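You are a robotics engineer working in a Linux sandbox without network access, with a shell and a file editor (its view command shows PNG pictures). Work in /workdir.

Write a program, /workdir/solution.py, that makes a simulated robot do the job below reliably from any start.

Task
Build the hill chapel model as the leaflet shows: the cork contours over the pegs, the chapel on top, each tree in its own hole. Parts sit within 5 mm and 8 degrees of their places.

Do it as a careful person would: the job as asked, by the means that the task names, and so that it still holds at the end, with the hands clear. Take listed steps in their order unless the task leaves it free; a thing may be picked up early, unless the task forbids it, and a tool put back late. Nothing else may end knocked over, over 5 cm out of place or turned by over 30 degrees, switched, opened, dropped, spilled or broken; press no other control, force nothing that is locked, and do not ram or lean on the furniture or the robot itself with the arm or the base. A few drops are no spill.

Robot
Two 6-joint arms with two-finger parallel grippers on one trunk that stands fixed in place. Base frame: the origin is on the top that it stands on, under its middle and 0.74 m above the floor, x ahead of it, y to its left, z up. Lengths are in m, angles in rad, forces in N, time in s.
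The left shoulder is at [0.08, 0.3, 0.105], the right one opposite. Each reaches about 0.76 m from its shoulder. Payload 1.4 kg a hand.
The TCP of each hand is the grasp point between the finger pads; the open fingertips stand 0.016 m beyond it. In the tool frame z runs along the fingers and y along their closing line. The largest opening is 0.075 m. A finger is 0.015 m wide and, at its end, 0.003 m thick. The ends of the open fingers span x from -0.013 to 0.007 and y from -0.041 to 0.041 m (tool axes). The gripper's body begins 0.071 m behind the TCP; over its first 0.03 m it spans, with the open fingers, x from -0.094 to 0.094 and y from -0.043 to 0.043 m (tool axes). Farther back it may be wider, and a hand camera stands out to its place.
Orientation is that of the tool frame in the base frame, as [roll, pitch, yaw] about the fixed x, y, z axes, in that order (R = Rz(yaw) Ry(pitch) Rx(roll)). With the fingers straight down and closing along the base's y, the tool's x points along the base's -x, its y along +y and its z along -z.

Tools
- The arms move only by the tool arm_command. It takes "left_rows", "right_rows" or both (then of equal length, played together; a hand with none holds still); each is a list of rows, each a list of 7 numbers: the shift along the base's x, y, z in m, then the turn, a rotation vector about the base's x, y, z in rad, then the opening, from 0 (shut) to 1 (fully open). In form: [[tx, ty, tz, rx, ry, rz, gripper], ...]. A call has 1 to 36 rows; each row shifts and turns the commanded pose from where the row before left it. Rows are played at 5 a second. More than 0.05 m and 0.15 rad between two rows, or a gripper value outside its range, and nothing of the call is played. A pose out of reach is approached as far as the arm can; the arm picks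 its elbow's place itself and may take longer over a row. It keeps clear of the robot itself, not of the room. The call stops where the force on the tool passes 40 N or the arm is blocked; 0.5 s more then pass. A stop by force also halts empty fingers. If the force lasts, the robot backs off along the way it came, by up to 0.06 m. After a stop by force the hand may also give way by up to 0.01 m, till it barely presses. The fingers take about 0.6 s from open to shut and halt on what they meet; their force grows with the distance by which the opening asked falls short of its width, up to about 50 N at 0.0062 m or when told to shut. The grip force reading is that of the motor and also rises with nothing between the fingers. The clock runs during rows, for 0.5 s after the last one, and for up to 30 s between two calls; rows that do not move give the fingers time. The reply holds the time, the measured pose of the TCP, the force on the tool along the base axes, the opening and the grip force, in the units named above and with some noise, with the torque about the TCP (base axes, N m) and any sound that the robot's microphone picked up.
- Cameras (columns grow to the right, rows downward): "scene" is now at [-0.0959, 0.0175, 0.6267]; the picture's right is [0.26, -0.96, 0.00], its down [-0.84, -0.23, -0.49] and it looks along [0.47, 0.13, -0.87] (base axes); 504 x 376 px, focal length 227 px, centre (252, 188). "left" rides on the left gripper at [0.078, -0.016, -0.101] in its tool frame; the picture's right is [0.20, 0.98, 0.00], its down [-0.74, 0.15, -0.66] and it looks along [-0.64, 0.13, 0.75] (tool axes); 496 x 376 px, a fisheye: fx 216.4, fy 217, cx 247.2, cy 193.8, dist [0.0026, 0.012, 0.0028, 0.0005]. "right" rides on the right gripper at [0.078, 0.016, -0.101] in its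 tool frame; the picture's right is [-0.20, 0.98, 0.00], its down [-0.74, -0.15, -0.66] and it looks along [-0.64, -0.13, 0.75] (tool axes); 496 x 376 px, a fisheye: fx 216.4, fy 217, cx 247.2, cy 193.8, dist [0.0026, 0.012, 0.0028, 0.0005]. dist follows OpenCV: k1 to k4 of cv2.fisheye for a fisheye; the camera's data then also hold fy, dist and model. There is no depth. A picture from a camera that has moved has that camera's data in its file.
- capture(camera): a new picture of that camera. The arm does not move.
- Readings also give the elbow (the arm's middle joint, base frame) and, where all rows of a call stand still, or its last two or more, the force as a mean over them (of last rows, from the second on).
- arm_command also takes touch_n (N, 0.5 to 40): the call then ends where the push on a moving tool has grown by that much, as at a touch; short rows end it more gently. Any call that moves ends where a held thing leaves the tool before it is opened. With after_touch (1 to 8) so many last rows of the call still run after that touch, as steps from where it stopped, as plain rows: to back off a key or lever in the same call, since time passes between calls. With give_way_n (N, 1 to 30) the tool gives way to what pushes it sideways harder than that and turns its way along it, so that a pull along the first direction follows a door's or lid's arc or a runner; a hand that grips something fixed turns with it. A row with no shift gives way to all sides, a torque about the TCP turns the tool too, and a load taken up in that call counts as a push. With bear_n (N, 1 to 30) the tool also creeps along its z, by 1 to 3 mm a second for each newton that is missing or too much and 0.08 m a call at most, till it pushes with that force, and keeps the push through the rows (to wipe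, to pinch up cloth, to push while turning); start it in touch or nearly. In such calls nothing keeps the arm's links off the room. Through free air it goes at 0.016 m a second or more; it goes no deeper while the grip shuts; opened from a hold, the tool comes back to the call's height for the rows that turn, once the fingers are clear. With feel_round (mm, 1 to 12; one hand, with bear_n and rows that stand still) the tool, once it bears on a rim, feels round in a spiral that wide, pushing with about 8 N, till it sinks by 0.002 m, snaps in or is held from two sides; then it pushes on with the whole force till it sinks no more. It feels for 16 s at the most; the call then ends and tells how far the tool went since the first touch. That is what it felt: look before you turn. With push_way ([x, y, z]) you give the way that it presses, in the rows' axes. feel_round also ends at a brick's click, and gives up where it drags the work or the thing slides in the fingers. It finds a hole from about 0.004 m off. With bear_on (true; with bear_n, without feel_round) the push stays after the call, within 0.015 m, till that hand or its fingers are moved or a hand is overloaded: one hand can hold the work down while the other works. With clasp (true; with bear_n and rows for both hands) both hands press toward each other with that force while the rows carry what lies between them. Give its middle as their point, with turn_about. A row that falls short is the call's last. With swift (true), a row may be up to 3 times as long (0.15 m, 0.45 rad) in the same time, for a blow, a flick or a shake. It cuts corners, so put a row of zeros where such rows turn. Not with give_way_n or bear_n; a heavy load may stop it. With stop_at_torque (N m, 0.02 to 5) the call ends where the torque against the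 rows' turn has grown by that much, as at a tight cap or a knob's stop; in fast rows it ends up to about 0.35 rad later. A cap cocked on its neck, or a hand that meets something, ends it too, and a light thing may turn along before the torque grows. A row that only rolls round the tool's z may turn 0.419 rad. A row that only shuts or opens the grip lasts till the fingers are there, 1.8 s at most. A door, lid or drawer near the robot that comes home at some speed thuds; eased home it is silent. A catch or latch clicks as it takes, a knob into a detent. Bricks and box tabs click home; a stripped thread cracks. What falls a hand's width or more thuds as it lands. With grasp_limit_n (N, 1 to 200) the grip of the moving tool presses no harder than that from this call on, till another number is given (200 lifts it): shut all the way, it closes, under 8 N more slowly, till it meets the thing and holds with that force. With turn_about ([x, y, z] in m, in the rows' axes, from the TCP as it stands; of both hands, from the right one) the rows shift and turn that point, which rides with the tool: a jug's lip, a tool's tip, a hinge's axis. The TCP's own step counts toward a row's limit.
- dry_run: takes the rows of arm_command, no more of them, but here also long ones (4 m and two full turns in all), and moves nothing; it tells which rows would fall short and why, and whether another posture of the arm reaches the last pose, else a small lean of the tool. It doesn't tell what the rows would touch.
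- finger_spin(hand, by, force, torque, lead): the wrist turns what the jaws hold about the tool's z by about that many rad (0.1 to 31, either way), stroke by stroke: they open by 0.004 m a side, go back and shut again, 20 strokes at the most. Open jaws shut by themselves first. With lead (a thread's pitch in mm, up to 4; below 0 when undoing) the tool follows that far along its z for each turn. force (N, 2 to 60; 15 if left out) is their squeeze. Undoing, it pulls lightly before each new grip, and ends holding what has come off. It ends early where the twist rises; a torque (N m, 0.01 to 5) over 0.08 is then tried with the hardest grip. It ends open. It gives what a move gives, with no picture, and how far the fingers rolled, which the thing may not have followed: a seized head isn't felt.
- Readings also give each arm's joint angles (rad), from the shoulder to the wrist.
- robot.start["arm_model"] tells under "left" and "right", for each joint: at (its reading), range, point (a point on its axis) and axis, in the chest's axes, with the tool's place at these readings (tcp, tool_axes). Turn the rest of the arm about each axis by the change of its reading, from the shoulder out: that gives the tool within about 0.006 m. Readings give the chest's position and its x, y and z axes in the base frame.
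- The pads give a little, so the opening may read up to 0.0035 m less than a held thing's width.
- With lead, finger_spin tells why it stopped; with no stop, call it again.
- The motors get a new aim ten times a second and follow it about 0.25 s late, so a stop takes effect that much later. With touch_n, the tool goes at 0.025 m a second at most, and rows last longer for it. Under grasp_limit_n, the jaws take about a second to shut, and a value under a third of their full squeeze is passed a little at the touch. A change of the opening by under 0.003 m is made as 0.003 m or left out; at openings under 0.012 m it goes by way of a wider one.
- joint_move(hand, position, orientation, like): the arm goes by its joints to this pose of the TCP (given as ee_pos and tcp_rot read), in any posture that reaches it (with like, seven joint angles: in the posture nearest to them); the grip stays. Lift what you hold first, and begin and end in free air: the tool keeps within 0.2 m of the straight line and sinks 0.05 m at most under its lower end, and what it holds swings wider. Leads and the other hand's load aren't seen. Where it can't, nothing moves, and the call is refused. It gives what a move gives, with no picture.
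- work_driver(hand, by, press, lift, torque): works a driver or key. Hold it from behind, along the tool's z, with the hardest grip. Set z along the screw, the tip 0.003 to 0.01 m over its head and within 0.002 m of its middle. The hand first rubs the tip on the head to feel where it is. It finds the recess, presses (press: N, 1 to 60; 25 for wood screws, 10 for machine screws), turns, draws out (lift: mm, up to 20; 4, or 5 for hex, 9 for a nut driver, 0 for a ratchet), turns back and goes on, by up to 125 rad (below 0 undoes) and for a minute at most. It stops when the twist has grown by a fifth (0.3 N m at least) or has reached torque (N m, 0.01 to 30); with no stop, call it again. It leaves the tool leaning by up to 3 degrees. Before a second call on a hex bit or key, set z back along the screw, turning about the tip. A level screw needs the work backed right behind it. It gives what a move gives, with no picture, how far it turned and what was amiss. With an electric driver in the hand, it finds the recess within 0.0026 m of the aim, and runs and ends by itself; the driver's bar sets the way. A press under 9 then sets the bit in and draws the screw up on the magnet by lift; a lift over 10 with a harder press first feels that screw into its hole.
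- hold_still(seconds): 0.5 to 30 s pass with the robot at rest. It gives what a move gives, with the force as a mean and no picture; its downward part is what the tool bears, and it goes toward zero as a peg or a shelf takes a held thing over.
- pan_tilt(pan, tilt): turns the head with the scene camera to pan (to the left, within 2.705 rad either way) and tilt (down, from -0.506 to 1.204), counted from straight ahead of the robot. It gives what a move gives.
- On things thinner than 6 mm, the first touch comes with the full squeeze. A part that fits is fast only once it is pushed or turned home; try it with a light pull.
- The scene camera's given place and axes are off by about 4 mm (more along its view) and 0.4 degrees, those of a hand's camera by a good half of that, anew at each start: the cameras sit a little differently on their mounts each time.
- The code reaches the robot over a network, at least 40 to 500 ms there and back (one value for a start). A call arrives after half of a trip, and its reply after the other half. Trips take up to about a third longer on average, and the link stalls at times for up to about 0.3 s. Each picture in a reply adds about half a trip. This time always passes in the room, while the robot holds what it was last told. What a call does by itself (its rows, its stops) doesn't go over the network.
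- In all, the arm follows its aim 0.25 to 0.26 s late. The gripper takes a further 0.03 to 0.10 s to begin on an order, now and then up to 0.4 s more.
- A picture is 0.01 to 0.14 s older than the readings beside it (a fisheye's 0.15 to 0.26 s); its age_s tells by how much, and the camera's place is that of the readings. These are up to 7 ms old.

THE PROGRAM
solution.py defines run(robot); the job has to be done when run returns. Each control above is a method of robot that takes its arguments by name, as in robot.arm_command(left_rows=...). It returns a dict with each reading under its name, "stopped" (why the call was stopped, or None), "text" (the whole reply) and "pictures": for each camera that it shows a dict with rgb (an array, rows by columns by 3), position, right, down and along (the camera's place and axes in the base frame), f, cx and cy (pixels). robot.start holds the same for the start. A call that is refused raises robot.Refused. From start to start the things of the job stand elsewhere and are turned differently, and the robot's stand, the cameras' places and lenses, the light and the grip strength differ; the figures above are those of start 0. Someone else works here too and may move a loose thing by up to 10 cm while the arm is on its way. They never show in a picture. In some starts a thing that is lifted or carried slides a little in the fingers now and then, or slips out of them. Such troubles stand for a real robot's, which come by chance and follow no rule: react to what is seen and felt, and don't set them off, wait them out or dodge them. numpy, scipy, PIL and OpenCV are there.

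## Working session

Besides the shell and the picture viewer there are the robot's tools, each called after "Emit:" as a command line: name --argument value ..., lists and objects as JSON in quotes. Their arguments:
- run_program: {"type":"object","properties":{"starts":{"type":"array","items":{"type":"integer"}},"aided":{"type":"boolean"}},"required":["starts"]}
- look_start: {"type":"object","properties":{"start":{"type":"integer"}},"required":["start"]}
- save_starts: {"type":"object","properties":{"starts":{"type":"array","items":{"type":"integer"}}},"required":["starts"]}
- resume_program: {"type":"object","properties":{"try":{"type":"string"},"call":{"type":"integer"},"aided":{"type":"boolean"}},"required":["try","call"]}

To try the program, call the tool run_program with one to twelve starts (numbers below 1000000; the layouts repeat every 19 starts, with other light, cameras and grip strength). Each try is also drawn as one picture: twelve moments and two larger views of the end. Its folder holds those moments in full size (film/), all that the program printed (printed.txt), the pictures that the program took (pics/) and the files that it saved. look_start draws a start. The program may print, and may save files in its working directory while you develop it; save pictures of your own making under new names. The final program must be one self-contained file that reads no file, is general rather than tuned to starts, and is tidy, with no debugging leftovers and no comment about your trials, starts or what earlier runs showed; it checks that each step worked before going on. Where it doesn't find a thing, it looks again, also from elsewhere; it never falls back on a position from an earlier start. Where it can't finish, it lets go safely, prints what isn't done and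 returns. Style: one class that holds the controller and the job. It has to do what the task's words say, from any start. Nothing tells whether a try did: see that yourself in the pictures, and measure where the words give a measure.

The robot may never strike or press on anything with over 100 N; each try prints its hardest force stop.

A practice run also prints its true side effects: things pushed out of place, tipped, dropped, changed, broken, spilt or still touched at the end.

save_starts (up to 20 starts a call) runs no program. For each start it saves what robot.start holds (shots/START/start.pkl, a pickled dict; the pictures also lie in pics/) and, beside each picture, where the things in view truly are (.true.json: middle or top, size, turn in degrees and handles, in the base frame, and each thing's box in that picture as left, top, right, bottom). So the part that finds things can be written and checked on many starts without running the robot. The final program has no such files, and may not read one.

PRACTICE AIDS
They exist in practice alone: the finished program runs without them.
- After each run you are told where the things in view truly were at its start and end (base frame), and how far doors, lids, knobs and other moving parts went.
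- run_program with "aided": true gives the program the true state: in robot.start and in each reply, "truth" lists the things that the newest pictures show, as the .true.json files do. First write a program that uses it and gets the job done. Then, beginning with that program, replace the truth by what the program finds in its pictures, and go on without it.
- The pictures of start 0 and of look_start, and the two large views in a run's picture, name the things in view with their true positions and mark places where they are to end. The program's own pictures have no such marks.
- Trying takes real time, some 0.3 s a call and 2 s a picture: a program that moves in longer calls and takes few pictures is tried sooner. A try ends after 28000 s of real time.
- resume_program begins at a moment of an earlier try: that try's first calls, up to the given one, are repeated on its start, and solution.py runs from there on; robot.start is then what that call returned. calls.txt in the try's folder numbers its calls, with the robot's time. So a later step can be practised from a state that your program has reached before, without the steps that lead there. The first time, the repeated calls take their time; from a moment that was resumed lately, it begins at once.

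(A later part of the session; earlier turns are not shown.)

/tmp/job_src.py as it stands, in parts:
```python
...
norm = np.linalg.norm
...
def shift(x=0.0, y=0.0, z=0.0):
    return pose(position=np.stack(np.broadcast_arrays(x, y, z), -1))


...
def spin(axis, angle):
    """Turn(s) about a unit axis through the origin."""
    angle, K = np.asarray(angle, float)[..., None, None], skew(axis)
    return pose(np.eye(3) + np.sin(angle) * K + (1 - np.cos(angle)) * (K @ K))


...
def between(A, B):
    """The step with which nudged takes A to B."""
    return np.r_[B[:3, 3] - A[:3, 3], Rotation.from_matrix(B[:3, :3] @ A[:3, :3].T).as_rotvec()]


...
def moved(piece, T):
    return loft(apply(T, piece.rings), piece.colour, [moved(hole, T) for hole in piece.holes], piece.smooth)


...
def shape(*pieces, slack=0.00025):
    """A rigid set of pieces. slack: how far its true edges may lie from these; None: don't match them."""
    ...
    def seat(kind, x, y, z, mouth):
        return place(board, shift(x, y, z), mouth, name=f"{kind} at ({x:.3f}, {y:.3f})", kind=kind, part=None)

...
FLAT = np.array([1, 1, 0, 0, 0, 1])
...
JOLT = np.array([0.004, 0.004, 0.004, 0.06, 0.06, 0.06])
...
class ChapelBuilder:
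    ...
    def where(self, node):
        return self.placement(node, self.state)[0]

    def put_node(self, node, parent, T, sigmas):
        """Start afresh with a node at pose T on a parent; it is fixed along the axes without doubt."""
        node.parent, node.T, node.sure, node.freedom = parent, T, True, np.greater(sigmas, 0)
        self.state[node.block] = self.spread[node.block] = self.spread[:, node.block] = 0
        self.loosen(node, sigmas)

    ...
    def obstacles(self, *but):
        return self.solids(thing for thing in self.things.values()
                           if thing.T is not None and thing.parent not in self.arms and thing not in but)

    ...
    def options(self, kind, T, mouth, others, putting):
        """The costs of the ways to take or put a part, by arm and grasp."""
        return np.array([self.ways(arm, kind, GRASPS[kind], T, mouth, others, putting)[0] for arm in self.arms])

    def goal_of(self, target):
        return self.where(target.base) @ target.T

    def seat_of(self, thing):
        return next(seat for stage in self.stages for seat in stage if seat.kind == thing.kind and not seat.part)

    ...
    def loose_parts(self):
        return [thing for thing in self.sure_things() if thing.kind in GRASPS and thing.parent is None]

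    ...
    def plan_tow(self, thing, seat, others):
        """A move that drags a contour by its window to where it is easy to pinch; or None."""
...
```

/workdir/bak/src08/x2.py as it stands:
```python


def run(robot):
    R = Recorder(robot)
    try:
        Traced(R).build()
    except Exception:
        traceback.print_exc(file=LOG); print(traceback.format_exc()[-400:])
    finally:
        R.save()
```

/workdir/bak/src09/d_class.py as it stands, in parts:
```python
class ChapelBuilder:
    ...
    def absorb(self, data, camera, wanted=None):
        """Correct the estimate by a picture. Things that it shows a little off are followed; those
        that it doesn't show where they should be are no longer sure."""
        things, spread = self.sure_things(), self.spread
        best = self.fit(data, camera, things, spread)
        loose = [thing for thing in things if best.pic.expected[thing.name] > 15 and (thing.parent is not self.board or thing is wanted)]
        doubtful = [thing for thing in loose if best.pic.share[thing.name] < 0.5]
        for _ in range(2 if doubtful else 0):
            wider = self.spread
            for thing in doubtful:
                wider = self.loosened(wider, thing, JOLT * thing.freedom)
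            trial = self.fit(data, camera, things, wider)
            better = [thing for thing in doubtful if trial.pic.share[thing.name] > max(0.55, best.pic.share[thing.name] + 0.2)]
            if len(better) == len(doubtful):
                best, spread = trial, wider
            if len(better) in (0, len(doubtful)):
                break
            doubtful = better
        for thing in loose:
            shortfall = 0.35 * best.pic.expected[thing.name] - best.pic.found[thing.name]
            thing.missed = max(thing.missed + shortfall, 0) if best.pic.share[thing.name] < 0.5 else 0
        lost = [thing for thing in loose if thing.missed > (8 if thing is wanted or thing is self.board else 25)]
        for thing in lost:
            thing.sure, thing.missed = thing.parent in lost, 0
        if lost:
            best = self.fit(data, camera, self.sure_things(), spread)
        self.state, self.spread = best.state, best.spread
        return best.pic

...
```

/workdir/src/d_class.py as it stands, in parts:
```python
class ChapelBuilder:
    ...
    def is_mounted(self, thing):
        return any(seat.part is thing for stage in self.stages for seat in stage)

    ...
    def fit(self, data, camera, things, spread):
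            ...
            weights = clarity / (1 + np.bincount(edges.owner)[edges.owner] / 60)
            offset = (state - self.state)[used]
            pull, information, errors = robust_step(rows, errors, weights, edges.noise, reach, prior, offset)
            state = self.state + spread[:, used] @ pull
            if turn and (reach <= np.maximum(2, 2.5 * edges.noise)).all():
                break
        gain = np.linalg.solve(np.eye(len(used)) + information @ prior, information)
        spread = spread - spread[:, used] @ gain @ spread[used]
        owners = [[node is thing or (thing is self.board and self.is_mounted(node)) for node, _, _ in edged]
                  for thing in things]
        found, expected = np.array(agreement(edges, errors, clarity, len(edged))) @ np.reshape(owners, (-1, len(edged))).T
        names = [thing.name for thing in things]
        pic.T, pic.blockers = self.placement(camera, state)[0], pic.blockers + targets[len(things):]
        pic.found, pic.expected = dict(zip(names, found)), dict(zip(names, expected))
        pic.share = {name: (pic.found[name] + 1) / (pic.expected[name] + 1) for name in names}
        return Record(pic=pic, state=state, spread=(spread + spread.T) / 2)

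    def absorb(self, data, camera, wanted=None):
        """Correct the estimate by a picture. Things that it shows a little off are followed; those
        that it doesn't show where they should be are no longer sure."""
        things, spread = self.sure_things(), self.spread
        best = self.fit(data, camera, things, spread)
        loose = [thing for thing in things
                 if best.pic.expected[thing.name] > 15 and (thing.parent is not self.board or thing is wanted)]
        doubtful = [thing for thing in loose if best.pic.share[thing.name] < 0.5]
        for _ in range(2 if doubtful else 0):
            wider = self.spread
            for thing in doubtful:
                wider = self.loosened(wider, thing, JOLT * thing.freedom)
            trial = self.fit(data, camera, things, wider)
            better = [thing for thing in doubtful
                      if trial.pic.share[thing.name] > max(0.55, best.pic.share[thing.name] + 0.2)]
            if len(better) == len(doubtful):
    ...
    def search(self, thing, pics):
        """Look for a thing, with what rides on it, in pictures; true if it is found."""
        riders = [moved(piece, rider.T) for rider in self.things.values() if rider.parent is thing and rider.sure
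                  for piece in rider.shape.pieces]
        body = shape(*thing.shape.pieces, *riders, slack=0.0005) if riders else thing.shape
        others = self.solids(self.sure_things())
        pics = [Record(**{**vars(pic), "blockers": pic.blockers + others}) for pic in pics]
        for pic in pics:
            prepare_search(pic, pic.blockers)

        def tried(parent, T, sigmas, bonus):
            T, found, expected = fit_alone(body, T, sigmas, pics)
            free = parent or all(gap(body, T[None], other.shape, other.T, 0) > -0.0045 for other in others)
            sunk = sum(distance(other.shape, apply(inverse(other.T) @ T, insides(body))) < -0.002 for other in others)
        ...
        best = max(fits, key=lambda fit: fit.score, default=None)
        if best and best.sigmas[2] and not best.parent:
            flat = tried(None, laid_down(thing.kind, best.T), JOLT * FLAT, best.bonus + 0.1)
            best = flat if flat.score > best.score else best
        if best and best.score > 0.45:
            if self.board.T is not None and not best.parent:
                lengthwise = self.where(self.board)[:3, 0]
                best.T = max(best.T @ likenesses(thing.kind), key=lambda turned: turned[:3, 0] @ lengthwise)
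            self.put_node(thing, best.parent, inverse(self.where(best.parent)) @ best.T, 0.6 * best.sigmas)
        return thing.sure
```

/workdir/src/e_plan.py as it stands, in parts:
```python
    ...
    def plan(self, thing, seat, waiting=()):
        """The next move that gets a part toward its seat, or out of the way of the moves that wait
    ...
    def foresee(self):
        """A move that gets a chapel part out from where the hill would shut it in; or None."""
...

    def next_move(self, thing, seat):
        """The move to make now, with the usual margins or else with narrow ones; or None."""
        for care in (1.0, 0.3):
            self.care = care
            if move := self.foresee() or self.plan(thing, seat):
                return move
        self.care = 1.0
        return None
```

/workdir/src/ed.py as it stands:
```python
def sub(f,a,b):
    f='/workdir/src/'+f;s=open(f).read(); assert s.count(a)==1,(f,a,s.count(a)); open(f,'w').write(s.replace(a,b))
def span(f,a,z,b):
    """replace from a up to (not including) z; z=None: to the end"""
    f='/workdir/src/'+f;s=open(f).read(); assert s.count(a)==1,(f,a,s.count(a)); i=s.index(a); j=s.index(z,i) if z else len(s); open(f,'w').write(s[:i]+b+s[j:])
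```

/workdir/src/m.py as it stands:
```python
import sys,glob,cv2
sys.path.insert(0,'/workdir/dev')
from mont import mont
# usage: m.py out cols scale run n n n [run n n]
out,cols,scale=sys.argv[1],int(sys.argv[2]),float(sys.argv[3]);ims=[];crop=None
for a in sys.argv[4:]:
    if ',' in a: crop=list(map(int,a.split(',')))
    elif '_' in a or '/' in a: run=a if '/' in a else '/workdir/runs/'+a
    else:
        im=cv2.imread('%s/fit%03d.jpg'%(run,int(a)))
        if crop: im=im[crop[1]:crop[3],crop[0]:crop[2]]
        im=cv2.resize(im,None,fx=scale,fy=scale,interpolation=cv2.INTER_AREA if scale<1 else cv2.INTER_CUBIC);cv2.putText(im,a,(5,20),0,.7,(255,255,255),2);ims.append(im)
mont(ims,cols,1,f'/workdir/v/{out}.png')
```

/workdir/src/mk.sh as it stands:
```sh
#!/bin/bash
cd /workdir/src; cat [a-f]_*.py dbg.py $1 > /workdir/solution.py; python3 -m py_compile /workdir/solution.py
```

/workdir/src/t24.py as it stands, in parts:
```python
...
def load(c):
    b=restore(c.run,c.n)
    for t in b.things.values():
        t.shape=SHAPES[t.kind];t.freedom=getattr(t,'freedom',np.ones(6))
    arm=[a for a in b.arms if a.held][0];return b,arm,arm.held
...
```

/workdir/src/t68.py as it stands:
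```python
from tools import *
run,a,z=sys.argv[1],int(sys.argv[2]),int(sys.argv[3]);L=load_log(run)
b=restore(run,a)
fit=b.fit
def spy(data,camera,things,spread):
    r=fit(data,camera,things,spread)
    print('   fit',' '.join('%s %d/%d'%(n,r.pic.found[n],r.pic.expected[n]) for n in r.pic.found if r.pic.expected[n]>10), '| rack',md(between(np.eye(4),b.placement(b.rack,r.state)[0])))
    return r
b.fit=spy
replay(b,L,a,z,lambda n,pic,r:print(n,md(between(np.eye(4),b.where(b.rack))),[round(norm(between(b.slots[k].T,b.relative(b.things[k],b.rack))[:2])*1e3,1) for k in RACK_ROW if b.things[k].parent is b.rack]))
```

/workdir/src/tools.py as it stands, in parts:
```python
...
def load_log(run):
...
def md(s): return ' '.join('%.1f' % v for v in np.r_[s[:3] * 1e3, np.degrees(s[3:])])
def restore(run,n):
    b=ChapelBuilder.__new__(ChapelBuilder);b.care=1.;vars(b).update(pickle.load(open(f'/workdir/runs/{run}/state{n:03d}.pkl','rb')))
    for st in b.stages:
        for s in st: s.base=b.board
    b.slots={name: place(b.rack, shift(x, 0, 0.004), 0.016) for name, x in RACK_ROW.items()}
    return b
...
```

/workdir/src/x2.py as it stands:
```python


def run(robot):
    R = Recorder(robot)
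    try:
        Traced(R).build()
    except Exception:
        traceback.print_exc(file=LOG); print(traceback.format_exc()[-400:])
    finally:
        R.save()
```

```bash
cd /workdir/src; export OMP_NUM_THREADS=1; cat > /tmp/e.py <<'EOF'
from ed import *
sub('d_class.py', '''        owners = [[node is thing or (thing is self.board and self.is_mounted(node)) for node, _, _ in edged]
                  for thing in things]
''', '''        owners = [[node is thing or (node.parent is thing and (thing is self.rack or self.is_mounted(node)))
                   for node, _, _ in edged] for thing in things]
''')
sub('d_class.py', '''        loose = [thing for thing in things
                 if best.pic.expected[thing.name] > 15 and (thing.parent is not self.board or thing is wanted)]
''', '''        loose = [thing for thing in things if best.pic.expected[thing.name] > 15
                 and (thing.parent not in (self.board, self.rack) or thing is wanted)]
''')
sub('d_class.py', '''        riders = [moved(piece, rider.T) for rider in self.things.values() if rider.parent is thing and rider.sure
                  for piece in rider.shape.pieces]
        body = shape(*thing.shape.pieces, *riders, slack=0.0005) if riders else thing.shape
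''', '''        riders = [rider for rider in self.things.values() if rider.parent is thing and rider.sure]
        pieces = [moved(piece, rider.T) for rider in riders for piece in rider.shape.pieces]
        body = shape(*thing.shape.pieces, *pieces, slack=0.0005) if riders else thing.shape
''')
sub('d_class.py', '''0.6 * best.sigmas)
''', '''0.6 * best.sigmas)
            for rider in riders:
                self.state[rider.block] = 0
''')
EOF
PYTHONPATH=. python3 /tmp/e.py; python3 t68.py 026_start153 135 176 | grep -v fit | sed 's/np.float64//g'; python3 m.py c49 2 0.8 026_start135 149 151 156 159; python3 - <<'EOF'
import pickle
L=pickle.load(open('/workdir/runs/026_start135/log.pkl','rb'))
for n in (152,153,154): print(L[n][1]); print(L[n][2]['text'])
EOF
```

```text
137 451.6 -225.8 0.0 0.0 0.0 0.5 [(0.2), (0.2), (0.1), (0.2), (0.2)]
144 450.6 -230.3 0.0 0.0 0.0 0.3 [(0.1), (0.2), (0.2), (0.2), (0.2)]
146 450.6 -230.3 0.0 0.0 0.0 0.3 [(0.1), (0.2), (0.2), (0.2), (0.2)]
151 450.8 -230.5 0.0 0.0 0.0 0.3 [(0.1), (0.2), (0.2), (0.2), (0.2)]
153 450.8 -230.5 0.0 0.0 0.0 0.3 [(0.1), (0.2), (0.2), (0.2), (0.2)]
156 450.8 -230.6 0.0 0.0 0.0 0.3 [(0.1), (0.2), (0.1), (0.2), (0.2)]
161 450.9 -230.6 0.0 0.0 0.0 0.3 [(0.1), (0.2), (0.1), (0.2), (0.2)]
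165 450.9 -230.6 0.0 0.0 0.0 0.3 [(0.1), (0.2), (0.1), (0.1), (0.2)]
167 450.9 -230.6 0.0 0.0 0.0 0.3 [(0.1), (0.2), (0.1), (0.2), (0.2)]
169 450.9 -230.6 0.0 0.0 0.0 0.3 [(0.1), (0.2), (0.1), (0.2), (0.2)]
174 450.9 -230.6 0.0 0.0 0.0 0.3 [(0.1), (0.2), (0.1), (0.2), (0.2)]
176 450.9 -230.6 0.0 0.0 0.0 0.3 [(0.1), (0.2), (0.1), (0.2), (0.2)]
{'left_rows': [[-0.0051530583712707245, 0.0038182539848770625, -0.0005182384151609376, 0.018070146381774677, 0.008302630570493756, 0.016406123958585303, 0.7066666666666668], [0.0, 0.0, 0.0, 0.0, 0.0, 0.0, 0.7066666666666668], [0.0, 0.0, 0.0, 0.0, 0.0, 0.0, 0.7066666666666668], [0.0, 0.0, 0.0, 0.0, 0.0, 0.0, 0.7066666666666668]]}
time: 289.9
left_ee_pos: [0.5024, 0.0388, 0.0373]
left_tcp_rot: [-3.121, 0.349, -2.391]
left_contact_force: [1.8, -1.4, 1.0]
left_mean force: [3.3, -2.28, 1.12]
left_wrist_torque: [0.0, 0.03, -0.02]
left_opening: 0.0529
left_grasp_force: 0.1
left_joint angles: [0.56, 1.058, 0.0, 0.564, 1.407, 1.902, 1.29]
left_elbow: [0.272, 0.167, 0.235]
right_ee_pos: [0.2865, -0.2963, 0.3756]
right_tcp_rot: [3.141, 0.836, -3.133]
right_contact_force: [0.6, 2.0, 0.2]
right_mean force: [-0.03, 1.11, 0.23]
right_wrist_torque: [-0.01, -0.06, -0.02]
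right_opening: 0.0616
right_grasp_force: 0.1
right_joint angles: [0.023, -0.302, 0.0, 1.114, 1.494, 1.581, 0.009]
right_elbow: [0.0011, -0.3008, 0.3572]
left joints allow a turn about the tool's z of: [0.175, -0.698]
chest position: [0.0, 0.0, 0.105]
chest axes: [[1.0, 0.0, 0.0], [0.0, 1.0, 0.0], [0.0, 0.0, 1.0]]
head pan, tilt: [0.143, 1.122]
{'left_rows': [[0.0015512671794747357, -0.0019847889962728016, 0.006954819260925477, -0.021243466525627988, -0.003643141365343327, -0.007034005962105623, 0.7066666666666668], [-3.8352134128061266e-05, 0.0006885096424787407, -0.014755831394818703, -0.0020778759586154646, 0.004651348882816966, -0.004554465285750669, 0.7066666666666668], [0.0, 0.0, 0.0, 0.0, 0.0, 0.0, 0.7066666666666668], [0.0, 0.0, 0.0, 0.0, 0.0, 0.0, 0.7066666666666668], [0.0, 0.0, 0.0, 0.0, 0.0, 0.0, 0.7066666666666668]]}
time: 291.3
left_ee_pos: [0.5018, 0.039, 0.0207]
left_tcp_rot: [-3.133, 0.342, -2.397]
left_contact_force: [0.8, 0.0, 0.9]
left_mean force: [9.19, -6.41, 4.18]
left_wrist_torque: [-0.06, -0.08, 0.02]
left_opening: 0.0529
left_grasp_force: 0.1
left_joint angles: [0.56, 1.056, 0.0, 0.634, 1.351, 1.899, 1.288]
left_elbow: [0.272, 0.167, 0.235]
right_ee_pos: [0.2866, -0.2961, 0.3756]
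right_tcp_rot: [-3.14, 0.836, -3.133]
right_contact_force: [0.2, 0.6, 0.3]
right_mean force: [1.22, 1.2, 0.12]
right_wrist_torque: [0.0, -0.05, -0.02]
right_opening: 0.0616
right_grasp_force: 0.0
right_joint angles: [0.024, -0.302, 0.0, 1.114, 1.494, 1.583, 0.01]
right_elbow: [0.0011, -0.3008, 0.3572]
left joints allow a turn about the tool's z of: [0.175, -0.698]
chest position: [0.0, 0.0, 0.105]
chest axes: [[1.0, 0.0, 0.0], [0.0, 1.0, 0.0], [0.0, 0.0, 1.0]]
head pan, tilt: [0.143, 1.122]
stops so far: 1, the hardest at 40 N
stopped in row 4 (left hand): the force on the tool passed its limit at 40 N (the readings are from after the stop); the commanded pose is now the measured one
{'left_rows': [[0.0, 0.0, 0.0, 0.0, 0.0, 0.0, 0.7066666666666668], [0.0, 0.0, 0.0, 0.0, 0.0, 0.0, 0.7066666666666668], [0.0, 0.0, 0.0, 0.0, 0.0, 0.0, 0.7066666666666668]]}
time: 292.6
left_ee_pos: [0.5018, 0.0389, 0.0208]
left_tcp_rot: [-3.133, 0.342, -2.397]
left_contact_force: [0.2, -0.8, 0.3]
left_mean force: [-0.07, -0.25, 0.11]
left_wrist_torque: [0.01, 0.03, 0.06]
left_opening: 0.0529
left_grasp_force: 0.1
left_joint angles: [0.56, 1.056, 0.0, 0.634, 1.351, 1.899, 1.288]
left_elbow: [0.272, 0.167, 0.235]
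right_ee_pos: [0.2865, -0.2961, 0.3756]
right_tcp_rot: [3.141, 0.836, -3.133]
right_contact_force: [-0.4, 0.2, -0.5]
right_mean force: [-0.08, 0.24, 0.24]
right_wrist_torque: [0.0, -0.03, 0.0]
right_opening: 0.0616
right_grasp_force: 0.2
right_joint angles: [0.023, -0.302, 0.0, 1.114, 1.494, 1.583, 0.009]
right_elbow: [0.0011, -0.3008, 0.3572]
left joints allow a turn about the tool's z of: [0.175, -0.698]
chest position: [0.0, 0.0, 0.105]
chest axes: [[1.0, 0.0, 0.0], [0.0, 1.0, 0.0], [0.0, 0.0, 1.0]]
head pan, tilt: [0.143, 1.122]
stops so far: 1, the hardest at 40 N
```

View /workdir/v/c49.png

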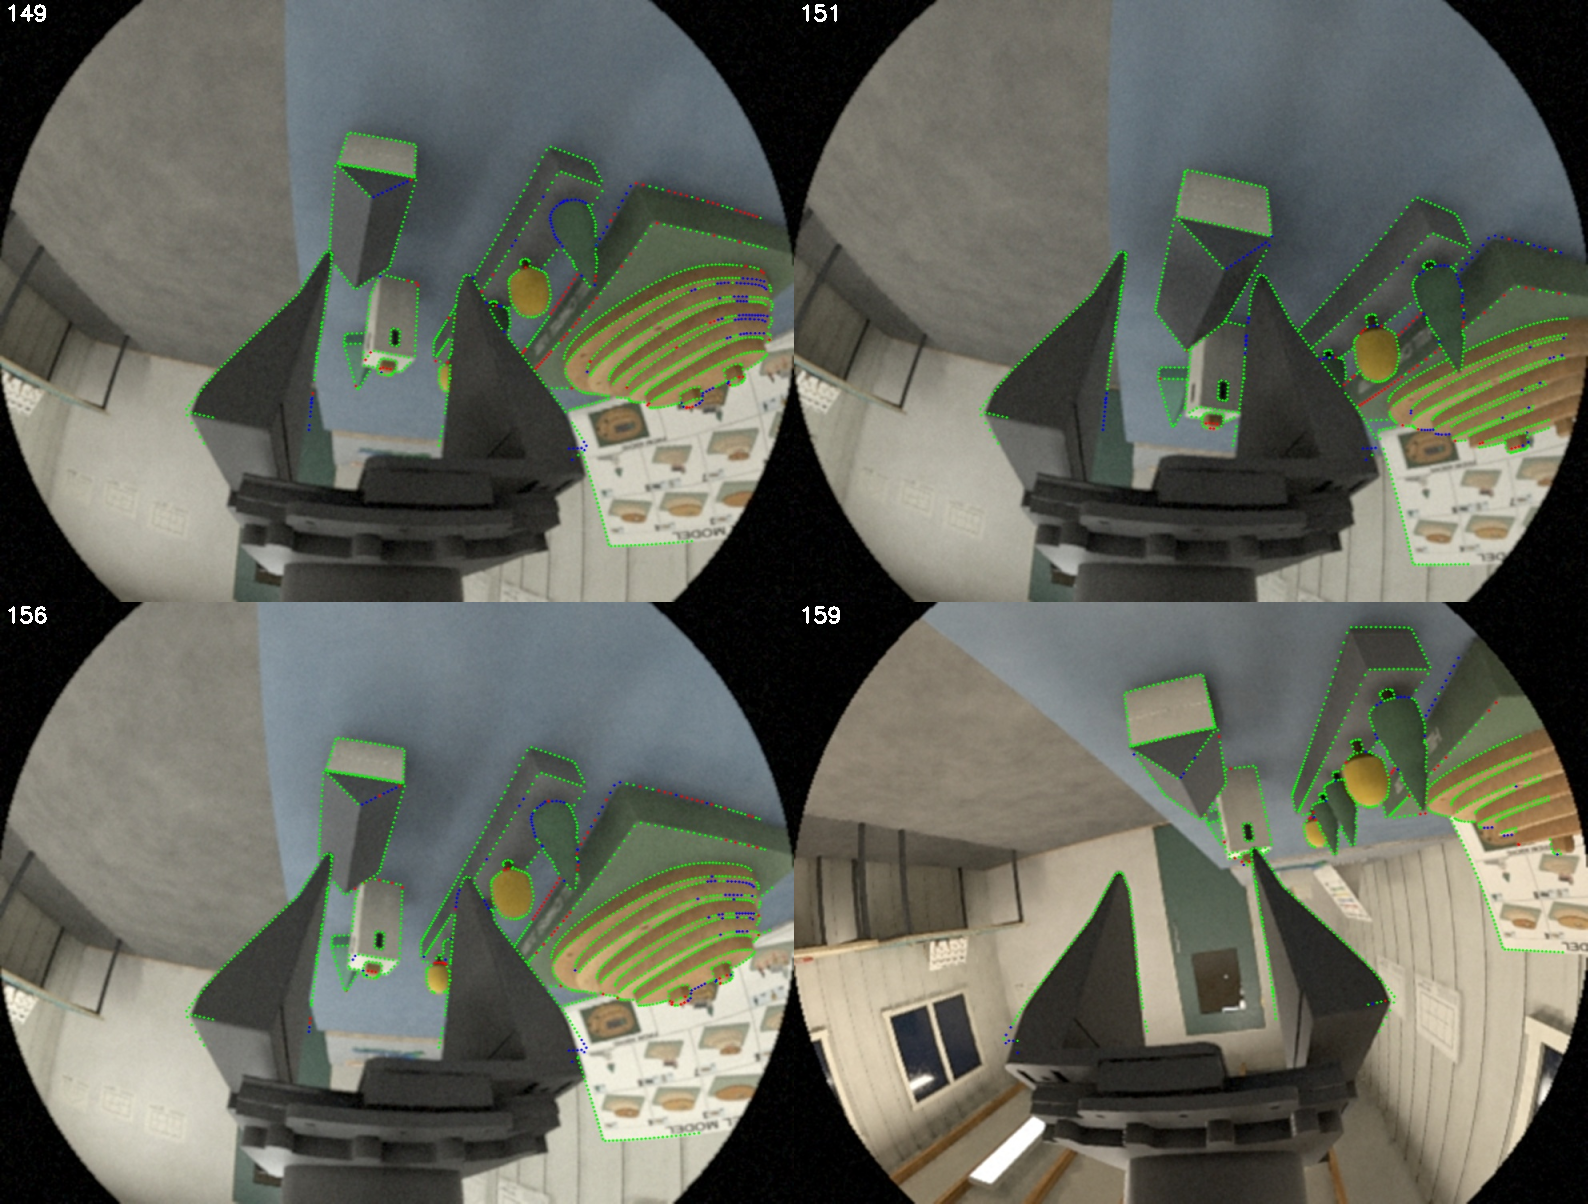

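```bash
cd /workdir/src; grep -E 'plan|search' ../runs/026_start147/log.txt | awk '$1>=9 && $1<160' | cut -c1-160; awk '$1>=136 && $1<=160' ../runs/026_start143/log.txt | cut -c1-200
```

```text
  9    27   search tower 586.8 -302.0 0.0 0.0 0.0 3.8  [1 1 0 0 0 1] 2s
  9    27   search spire 625.1 -177.1 0.0 0.0 0.0 7.8  [1 1 0 0 0 1] 2s
  9    27   search nave 368.2 -302.2 0.0 0.0 0.0 -6.8  [1 1 0 0 0 1] 3s
  9    27   plan spire right at [-5.8  0.  18.5] z [ 0.6  0.  -0.8] hard 0.9 spot [336.  44.]
 27    88   plan small right TOW -36.7 20.4 0.0 0.0 0.0 -2.4
 38   115     search small 667.1 -280.7 0.0 0.0 0.0 5.5  [1 1 0 0 0 1] 4s
 38   115   plan small right at [ -6.7 -29.4  18.1] z [ 0.6  0.  -0.8] hard 1.1 spot [300.3 151.4]
 53   157   plan largest right TOW -56.9 -182.4 0.0 0.0 0.0 27.7
 65   185     search largest 690.6 -244.2 0.0 0.0 0.0 26.1  [1 1 0 0 0 1] 4s
 65   185   plan largest right TOW -21.0 0.0 0.0 0.0 0.0 0.1
 77   215     search largest 678.5 -244.1 0.0 0.0 0.0 26.6  [1 1 0 0 0 1] 5s
 77   215   plan largest right TOW -1.0 -21.0 0.0 0.0 0.0 3.3
 89   244     search largest 680.5 -256.4 0.0 0.0 0.0 29.7  [1 1 0 0 0 1] 5s
 89   244   plan largest right TOW -1.1 -21.0 0.0 0.0 0.0 3.3
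101   271     search largest 682.5 -270.3 0.0 0.0 0.0 32.5  [1 1 0 0 0 1] 4s
101   271   plan largest right TOW -6.3 20.1 0.0 0.0 0.0 -3.2
112   294     search largest 680.6 -258.2 0.0 0.0 0.0 29.2  [1 1 0 0 0 1] 5s
112   294   plan largest right TOW -1.1 -21.0 0.0 0.0 0.0 3.3
124   320     search largest 681.6 -272.4 0.0 0.0 0.0 32.5  [1 1 0 0 0 1] 4s
124   320   plan largest right TOW -6.4 20.1 0.0 0.0 0.0 -3.2
134   340     search largest 682.0 -259.9 0.0 0.0 0.0 29.6  [1 1 0 0 0 1] 5s
134   340   plan largest right TOW -15.3 14.4 0.0 0.0 0.0 -2.3
146   367     search largest 671.4 -250.4 0.0 0.0 0.0 27.9  [1 1 0 0 0 1] 5s
146   367   plan largest right at [-5.8 33.9 18.5] z [ 0.6  0.  -0.8] hard 1.5 spot None
136   234     travel left True [ -0.5 -17.2  64.2  85.9   0.    0. ] err [  5.1  19.  -12.3   1.9  -2.9   0.3]
137   238     travel right True [ 36.1 -13.7 132.9  21.3   6.3  -7.6] err [ 2.6 -0.4 -2.9  2.3 -8.4  8.2]
138   238     look 0.92 smallest 174/177 | upd 1.7 -11.1 7.5 -0.0 1.8 1.9
138   238   reach_in right smallest
139   241     glide -1.4 -0.0 -0.8 -0.3 0.1 0.1 F [ 0. -1.  2.] open 70.0
140   241     look 0.93 smallest 190/190 | upd -2.5 -0.6 -1.0 0.2 -0.1 0.2
141   243     settle -2.6 0.0 -2.5 -0.4 0.2 0.3 => -0.4 -1.2 -1.9 -0.2 -0.2 -0.6 n 1 F [ 0. -0. -1.]
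142   245     glide -0.8 -0.6 -0.0 0.0 0.1 -0.4 F [-0. -0.  2.] open 70.0
142   245     settle -0.8 -0.6 -0.0 0.0 0.1 -0.4 => -0.8 -0.6 -0.0 0.0 0.1 -0.4 n 0 F [-0. -0.  2.]
142   245   pinch right smallest
144   248   glide 0.8 0.1 -0.9 0.1 0.2 0.1 F [-0.  1. -3.] open 52.6
144   248   put right smallest at (0.000, 0.000)
144   248     carry right smallest at (0.000, 0.000)
144   248     carry -> None
144   248   put -> False
144   248   put right smallest at (0.000, 0.000)
144   248     carry right smallest at (0.000, 0.000)
144   248     carry -> None
144   248   put -> False
144   248   set_aside right smallest at (0.000, 0.000)
144   248     put right
144   248       carry right
145   253         travel right True [ 56.5   0.8 119.5  27.7 -21.9  30.8] err [ 1.4 -0.4  3.5 -1.   6.2  2.2]
146   253         look 0.91 smallest 175/176 | upd 0.8 -0.3 -0.4 0.1 0.0 0.0
146   253       lower right
147   255         glide -1.1 0.1 -1.7 -0.6 0.6 0.1 F [-1.  1.  1.] open 52.6
148   255         look 0.90 smallest 177/177 | upd -0.0 -0.0 0.1 0.0 0.1 -0.1
149   257         settle -0.1 1.6 3.7 -0.3 0.5 0.2 => -0.1 0.1 0.2 -0.9 0.6 0.3 n 1 F [-0. -1.  0.]
150   258         settle -0.1 0.1 3.2 -0.9 0.6 0.3 => 0.5 0.3 -0.1 -0.3 0.1 0.2 n 1 F [0. 2. 2.]
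152   262       glide 1.5 -1.1 -1.1 -0.2 0.1 -0.1 F [ 0. -0. -2.] open 61.6
152   262   set_aside -> None
152   262   plan smallest left at [-2.5 -0.3 19. ] z [ 0.3  0.  -1. ] hard 0.8 spot None
152   262   approach left smallest
153   267     travel right True [  0.4 -17.2  64.2  85.9   0.    0. ] err [-5.8  7.9 -0.5 -5.8  1.6 -4.8]
154   272     travel left True [-53.1  25.4  81.5  66.7  13.7 -75.4] err [ -8.1 -17.9  18.1 -16.    2.5  -4.1]
155   272     look 0.90 smallest 172/183 | upd -1.1 1.0 0.3 -0.2 -0.1 -0.4
155   272   reach_in left smallest
156   275     glide -3.3 -2.2 -2.1 -0.1 -0.2 -0.1 F [-1. -0.  1.] open 69.6
157   275     look 0.81 small 38/68 smallest 212/227 | upd 0.3 0.3 0.5 -0.1 0.0 0.1
159   278     settle -2.8 -2.4 -1.6 -0.2 -0.3 -0.1 => -1.0 0.7 -3.6 0.3 -0.6 -0.2 n 2 F [-1.  2.  0.]
160   279     glide -1.2 0.4 0.1 0.3 -0.3 -0.1 F [-0. -0.  4.] open 69.4
160   279     settle -1.2 0.5 0.1 0.3 -0.3 -0.1 => -1.2 0.5 0.1 0.3 -0.3 -0.1 n 0 F [-0. -0.  4.]
160   279   pinch left smallest
```

View /workdir/runs/026_start147/film.png

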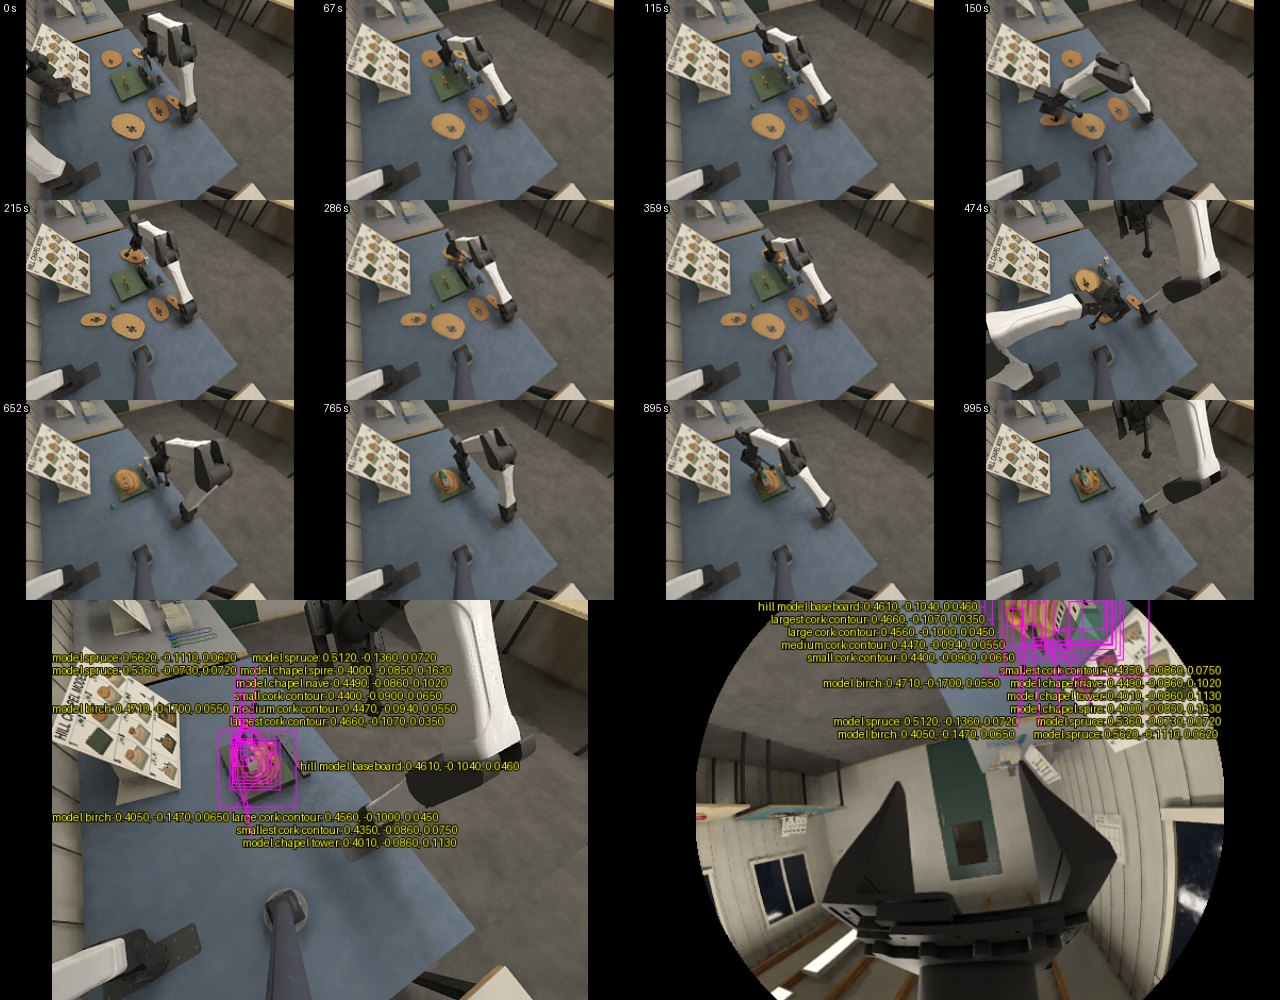

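```bash
cd /workdir/src; export OMP_NUM_THREADS=1; ls ../runs/026_start147 | grep state | head -16 | tr '\n' ' '; cat > t69.py <<'EOF'
from tools import *
run='026_start147';L=load_log(run)
for n,p in ((63,(690.6,-244.2,26.1)),(75,(678.5,-244.1,26.6)),(87,(680.5,-256.4,29.7)),(99,(682.5,-270.3,32.5)),(144,(671.4,-250.4,27.9))):
    b=restore(run,n);t=b.things['largest'];seat=b.seat_of(t)
    b.put_node(t,None,shift(p[0]/1e3,p[1]/1e3)@spin(Z,np.radians(p[2])),JOLT*FLAT)
    near=sorted([o for o in b.loose_parts() if o is not t],key=lambda o:norm((b.where(o)-b.where(t))[:3,3]))[:3]
    print(n,[o.name for o in near])
    for hind in ([],near[:1]):
      for care in (1,.3):
        b.care=care;others=b.obstacles(t,*hind)
        takes=b.options('largest',b.where(t),0,others,False);puts=b.options('largest',b.goal_of(seat),seat.mouth,others,True)
        m=b.plan_tow(t,seat,others)
        print('  hind',[o.name for o in hind],'care',care,'takes',takes.min(1).round(1),'both',(takes+puts).min().round(1),'tow',m and (round(m.hardship,1),md(between(b.where(t),b.where(t)@m.tow.end))))
EOF
python3 t69.py
```

```text
state009.pkl state020.pkl state036.pkl state047.pkl state063.pkl state075.pkl state087.pkl state099.pkl state110.pkl state122.pkl state132.pkl state144.pkl state158.pkl state170.pkl state181.pkl state196.pkl 63 ['tower', 'nave', 'spire']
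  hind [] care 1 takes [inf inf] both inf tow (np.float64(3.9), '-21.0 0.0 0.0 0.0 0.0 0.1')
  hind [] care 0.3 takes [inf  3.] both 6.0 tow (np.float64(-1.8), '-1.0 -21.0 0.0 0.0 0.0 3.3')
  hind ['tower'] care 1 takes [inf inf] both inf tow (np.float64(-2.4), '-36.8 -20.4 0.0 0.0 0.0 3.1')
  hind ['tower'] care 0.3 takes [inf  3.] both 6.0 tow (np.float64(-2.4), '-36.8 -20.4 0.0 0.0 0.0 3.1')
75 ['tower', 'nave', 'spire']
  hind [] care 1 takes [inf 1.3] both inf tow (np.float64(-2.0), '-1.0 -21.0 0.0 0.0 0.0 3.3')
  hind [] care 0.3 takes [inf 1.2] both 2.9 tow (np.float64(-1.9), '9.8 -18.6 0.0 0.0 0.0 3.0')
  hind ['tower'] care 1 takes [inf 1.3] both inf tow (np.float64(-2.4), '-22.3 -35.7 0.0 0.0 0.0 5.4')
  hind ['tower'] care 0.3 takes [inf 1.2] both 2.9 tow (np.float64(-2.3), '-18.4 -10.2 0.0 0.0 0.0 1.6')
87 ['tower', 'nave', 'spire']
  hind [] care 1 takes [inf 1.1] both inf tow (np.float64(-0.2), '-1.1 -21.0 0.0 0.0 0.0 3.3')
  hind [] care 0.3 takes [inf 1.1] both 3.0 tow (np.float64(-1.8), '14.3 -15.4 0.0 0.0 0.0 2.7')
  hind ['tower'] care 1 takes [inf 1.1] both inf tow (np.float64(-2.3), '-21.0 -0.0 0.0 0.0 0.0 -0.1')
  hind ['tower'] care 0.3 takes [inf 1.1] both 3.0 tow (np.float64(-2.3), '-21.0 -0.0 0.0 0.0 0.0 -0.1')
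99 ['tower', 'nave', 'spire']
  hind [] care 1 takes [inf 1.2] both inf tow (np.float64(-2.0), '-6.3 20.1 0.0 0.0 0.0 -3.2')
  hind [] care 0.3 takes [inf 1.2] both 3.1 tow (np.float64(-2.0), '-6.3 20.1 0.0 0.0 0.0 -3.2')
  hind ['tower'] care 1 takes [inf 1.2] both inf tow (np.float64(-2.6), '-40.6 -10.6 0.0 0.0 0.0 1.0')
  hind ['tower'] care 0.3 takes [inf 1.2] both 3.1 tow (np.float64(-2.6), '-40.6 -10.6 0.0 0.0 0.0 1.0')
144 ['tower', 'nave', 'spire']
  hind [] care 1 takes [inf 1.1] both 2.8 tow (np.float64(-2.1), '4.5 -20.6 0.0 0.0 0.0 3.3')
  hind [] care 0.3 takes [inf 1.1] both 2.8 tow (np.float64(-1.9), '17.9 -11.0 0.0 0.0 0.0 1.9')
  hind ['tower'] care 1 takes [inf 1.1] both 2.8 tow (np.float64(-2.4), '-15.2 -14.5 0.0 0.0 0.0 2.2')
  hind ['tower'] care 0.3 takes [inf 1.1] both 2.8 tow (np.float64(-2.4), '-15.2 -14.5 0.0 0.0 0.0 2.2')
```

```bash
cd /workdir/src; export OMP_NUM_THREADS=1; cat > /tmp/e.py <<'EOF'
from ed import *
span('e_plan.py', "    def next_move(self, thing, seat):", None, '''    def next_move(self, thing, seat):
        """The move to make now, or None. Margins are narrowed if the usual ones allow no move, or only
        to drag a contour that is within reach already."""
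        self.care = 1.0
        usual = self.foresee() or self.plan(thing, seat)
        if not usual or (usual.tow and self.takes(usual.thing).min() < 4):
            self.care = 0.3
            narrow = self.foresee() or self.plan(thing, seat)
            if narrow and not (usual and narrow.tow):
                return narrow
            self.care = 1.0
        return usual
''')
EOF
PYTHONPATH=. python3 /tmp/e.py; cat > t70.py <<'EOF'
from tools import *
run='026_start147'
for n,p in ((63,(690.6,-244.2,26.1)),(75,(678.5,-244.1,26.6)),(87,(680.5,-256.4,29.7)),(99,(682.5,-270.3,32.5))):
    b=restore(run,n);t=b.things['largest'];seat=b.seat_of(t)
    b.put_node(t,None,shift(p[0]/1e3,p[1]/1e3)@spin(Z,np.radians(p[2])),JOLT*FLAT)
    t0=time.time();m=b.next_move(t,seat);print(n,m.thing.name,bool(m.tow),b.care,m.hardship,time.time()-t0)
EOF
python3 t70.py; cat t34.py | head -60
```

```text
63 largest True 1.0 3.8650923900422196 2.9726924896240234
75 largest False 0.3 1.195912032208442 3.3548269271850586
87 largest False 0.3 1.2489946342897547 4.127218246459961
99 largest False 0.3 1.3312583275775107 3.074198007583618
# plan through synthetic layouts: t34.py tag first last [step]
from t4 import *
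def base():
    if os.path.exists('/tmp/lay.pkl'): return pickle.load(open('/tmp/lay.pkl','rb'))
    Us=[true_poses(truth_of(i)) for i in range(19)];masks={}
    for d in sorted(glob.glob('/workdir/runs/016*')):
        s=int(d.split('start')[1])%19;b=restore(os.path.basename(d),int(sorted(glob.glob(d+'/state*'))[1][-7:-4]))
        m=masks.setdefault(s in(1,14),[]);m.append((b.table,b.bare))
    masks={k:(np.mean([x[0] for x in v],0)>=.5,np.mean([x[1] for x in v],0)>=.3) for k,v in masks.items()}
    pickle.dump((Us,masks),open('/tmp/lay.pkl','wb'));return Us,masks
Us,masks=base();S0=start_of(0)
def layout(seed):
    r=np.random.default_rng(seed);front=seed%5==4 if seed>=19 else seed in(1,14)
    b=ChapelBuilder(Record(start=S0));b.table,b.bare=masks[front]
    for a in b.arms: a.q=a.parked;a.causes[:]=0
    R=Us[1 if front else 0]['rack'];U={'rack':R};fixed=b.robot_solids(parked=True)[-1:]
    for n in ['baseboard','leaflet',*OUTLINES,'nave','tower','spire']:
        for k in range(400):
            V=Us[r.integers(19)];m=SHAPES[n].middle*(1,1,0)
            T=shift(*r.normal(0,.012,2))@R@inverse(V['rack'])@V[n]@shift(*m)@spin(Z,r.normal(0,.1))@shift(*-m)
            if all(gap(SHAPES[n],T[None],SHAPES[o],W,.008)[0]>=.008 for o,W in U.items()) and gap(SHAPES[n],T[None],STAND,np.eye(4),.003)[0]>0 and norm(apply(T,SHAPES[n].corners)[:,:2]-(.06,-.3),axis=1).min()>.06: break
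        U[n]=T
    if seed<19: U={n:T for n,T in Us[seed].items() if ' ' not in n}
    for n,T in U.items(): b.put_node(b.things[n],None,T,FLAT*.001)
    for n,x in RACK_ROW.items(): b.put_node(b.things[n],b.rack,shift(x,0,.004),FLAT*.001)
    for t in b.sure_things():
        f=grown(hull_of(np.c_[cells_at(apply(b.where(t),t.shape.corners))]),.012);b.table=hull_of(np.argwhere(b.table|f&(t.kind!='leaflet')));b.bare=b.bare|f&(t.kind in GRASPS)
    return b,r
def through(b,r,label,trees=False):
    line=[]
    def do(m):
        t=m.thing;T=b.where(t);noise=lambda T,s:nudged(T,r.normal(0,1,6)*FLAT*np.repeat([s,10*s],3))
        if m.tow: U=noise(T@m.tow.end,.005);line.append('tow %s(%d)'%(t.name,norm((U-T)[:2,3])*1e3));b.put_node(t,None,U,FLAT*.001)
        elif not m.target.base: line.append('%s>%s(%.1f)'%(t.name,m.target.T[:2,3].round(2),m.hardship));b.put_node(t,None,noise(m.target.T,.002),FLAT*.001)
        else:
            b.put_node(t,b.board,m.seat.T,SNUG);m.seat.part=t
            if m.hardship>4: line.append('%s hard %.1f'%(t.name,m.hardship))
    for st in b.stages[:None if trees else -1]:
        for _ in st:
            t,seat=b.choose([s for s in st if not s.part])
            for k in range(10):
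                m=b.next_move(t,seat)
                if b.care<1: line.append("narrow")
                if m is None: break
                do(m)
                if seat.part: break
            if not seat.part:
                line.append(t.name+(' LOOP' if m else ' NOPLAN'));pickle.dump(({k:v for k,v in vars(b).items() if k!='robot'},t.name),open(f'/tmp/fail_{label}_{t.name}.pkl','wb'))
            b.put_node(t,b.board,seat.T,SNUG);seat.part=t
    return line
def failure(seed,name):
    b=ChapelBuilder.__new__(ChapelBuilder);vars(b).update(pickle.load(open(f'/tmp/fail_{seed}_{name}.pkl','rb'))[0]);t=b.things[name];return b,t,b.seat_of(t)
if __name__=='__main__':
  for i in eval(sys.argv[1]):
    b,r=layout(i);t0=time.time()
    print(i,' | '.join(through(b,r,i,len(sys.argv)>2)),'%.0fs'%(time.time()-t0),flush=True)
```

```bash
cd /workdir/src; export OMP_NUM_THREADS=1; (timeout 500 python3 t34.py "[1,14,24,29]" > /tmp/a.txt 2>&1 & timeout 500 python3 t34.py "[34,39,44,3]" > /tmp/b.txt 2>&1; wait); cat /tmp/a.txt /tmp/b.txt; ./mk.sh x2.py
```

```text
1 small>[0.39 0.09](1.8) | tow largest(145) | largest>[0.18 0.16](1.6) | medium>[ 0.22 -0.07](1.1) | smallest>[ 0.26 -0.06](0.9) 39s
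14 spire>[0.36 0.04](0.9) | tow largest(118) | tow small(48) | tow largest(28) | tower>[0.29 0.04](0.4) | smallest>[ 0.26 -0.21](2.2) 37s
24 tow largest(83) | narrow | medium>[ 0.22 -0.04](1.0) | tow small(48) | smallest>[ 0.29 -0.16](1.1) 21s
29 tow largest(79) | tow largest(120) | small>[0.28 0.1 ](1.1) | tower>[ 0.29 -0.  ](0.3) | tow largest(175) | smallest>[ 0.25 -0.14](1.2) 51s
34 tow largest(91) | largest>[0.23 0.16](1.7) | medium>[ 0.22 -0.07](1.0) | smallest>[ 0.26 -0.16](1.5) 17s
39 tow largest(42) | largest>[0.26 0.18](2.1) | tow small(112) | nave>[0.26 0.02](0.4) | smallest>[ 0.26 -0.14](1.7) 33s
44 tow small(59) | small>[0.32 0.08](1.0) | tower>[ 0.29 -0.1 ](0.4) | tow largest(184) | tow largest(25) | smallest>[ 0.26 -0.26](1.5) 51s
3 smallest>[ 0.32 -0.03](0.6) 10s
```

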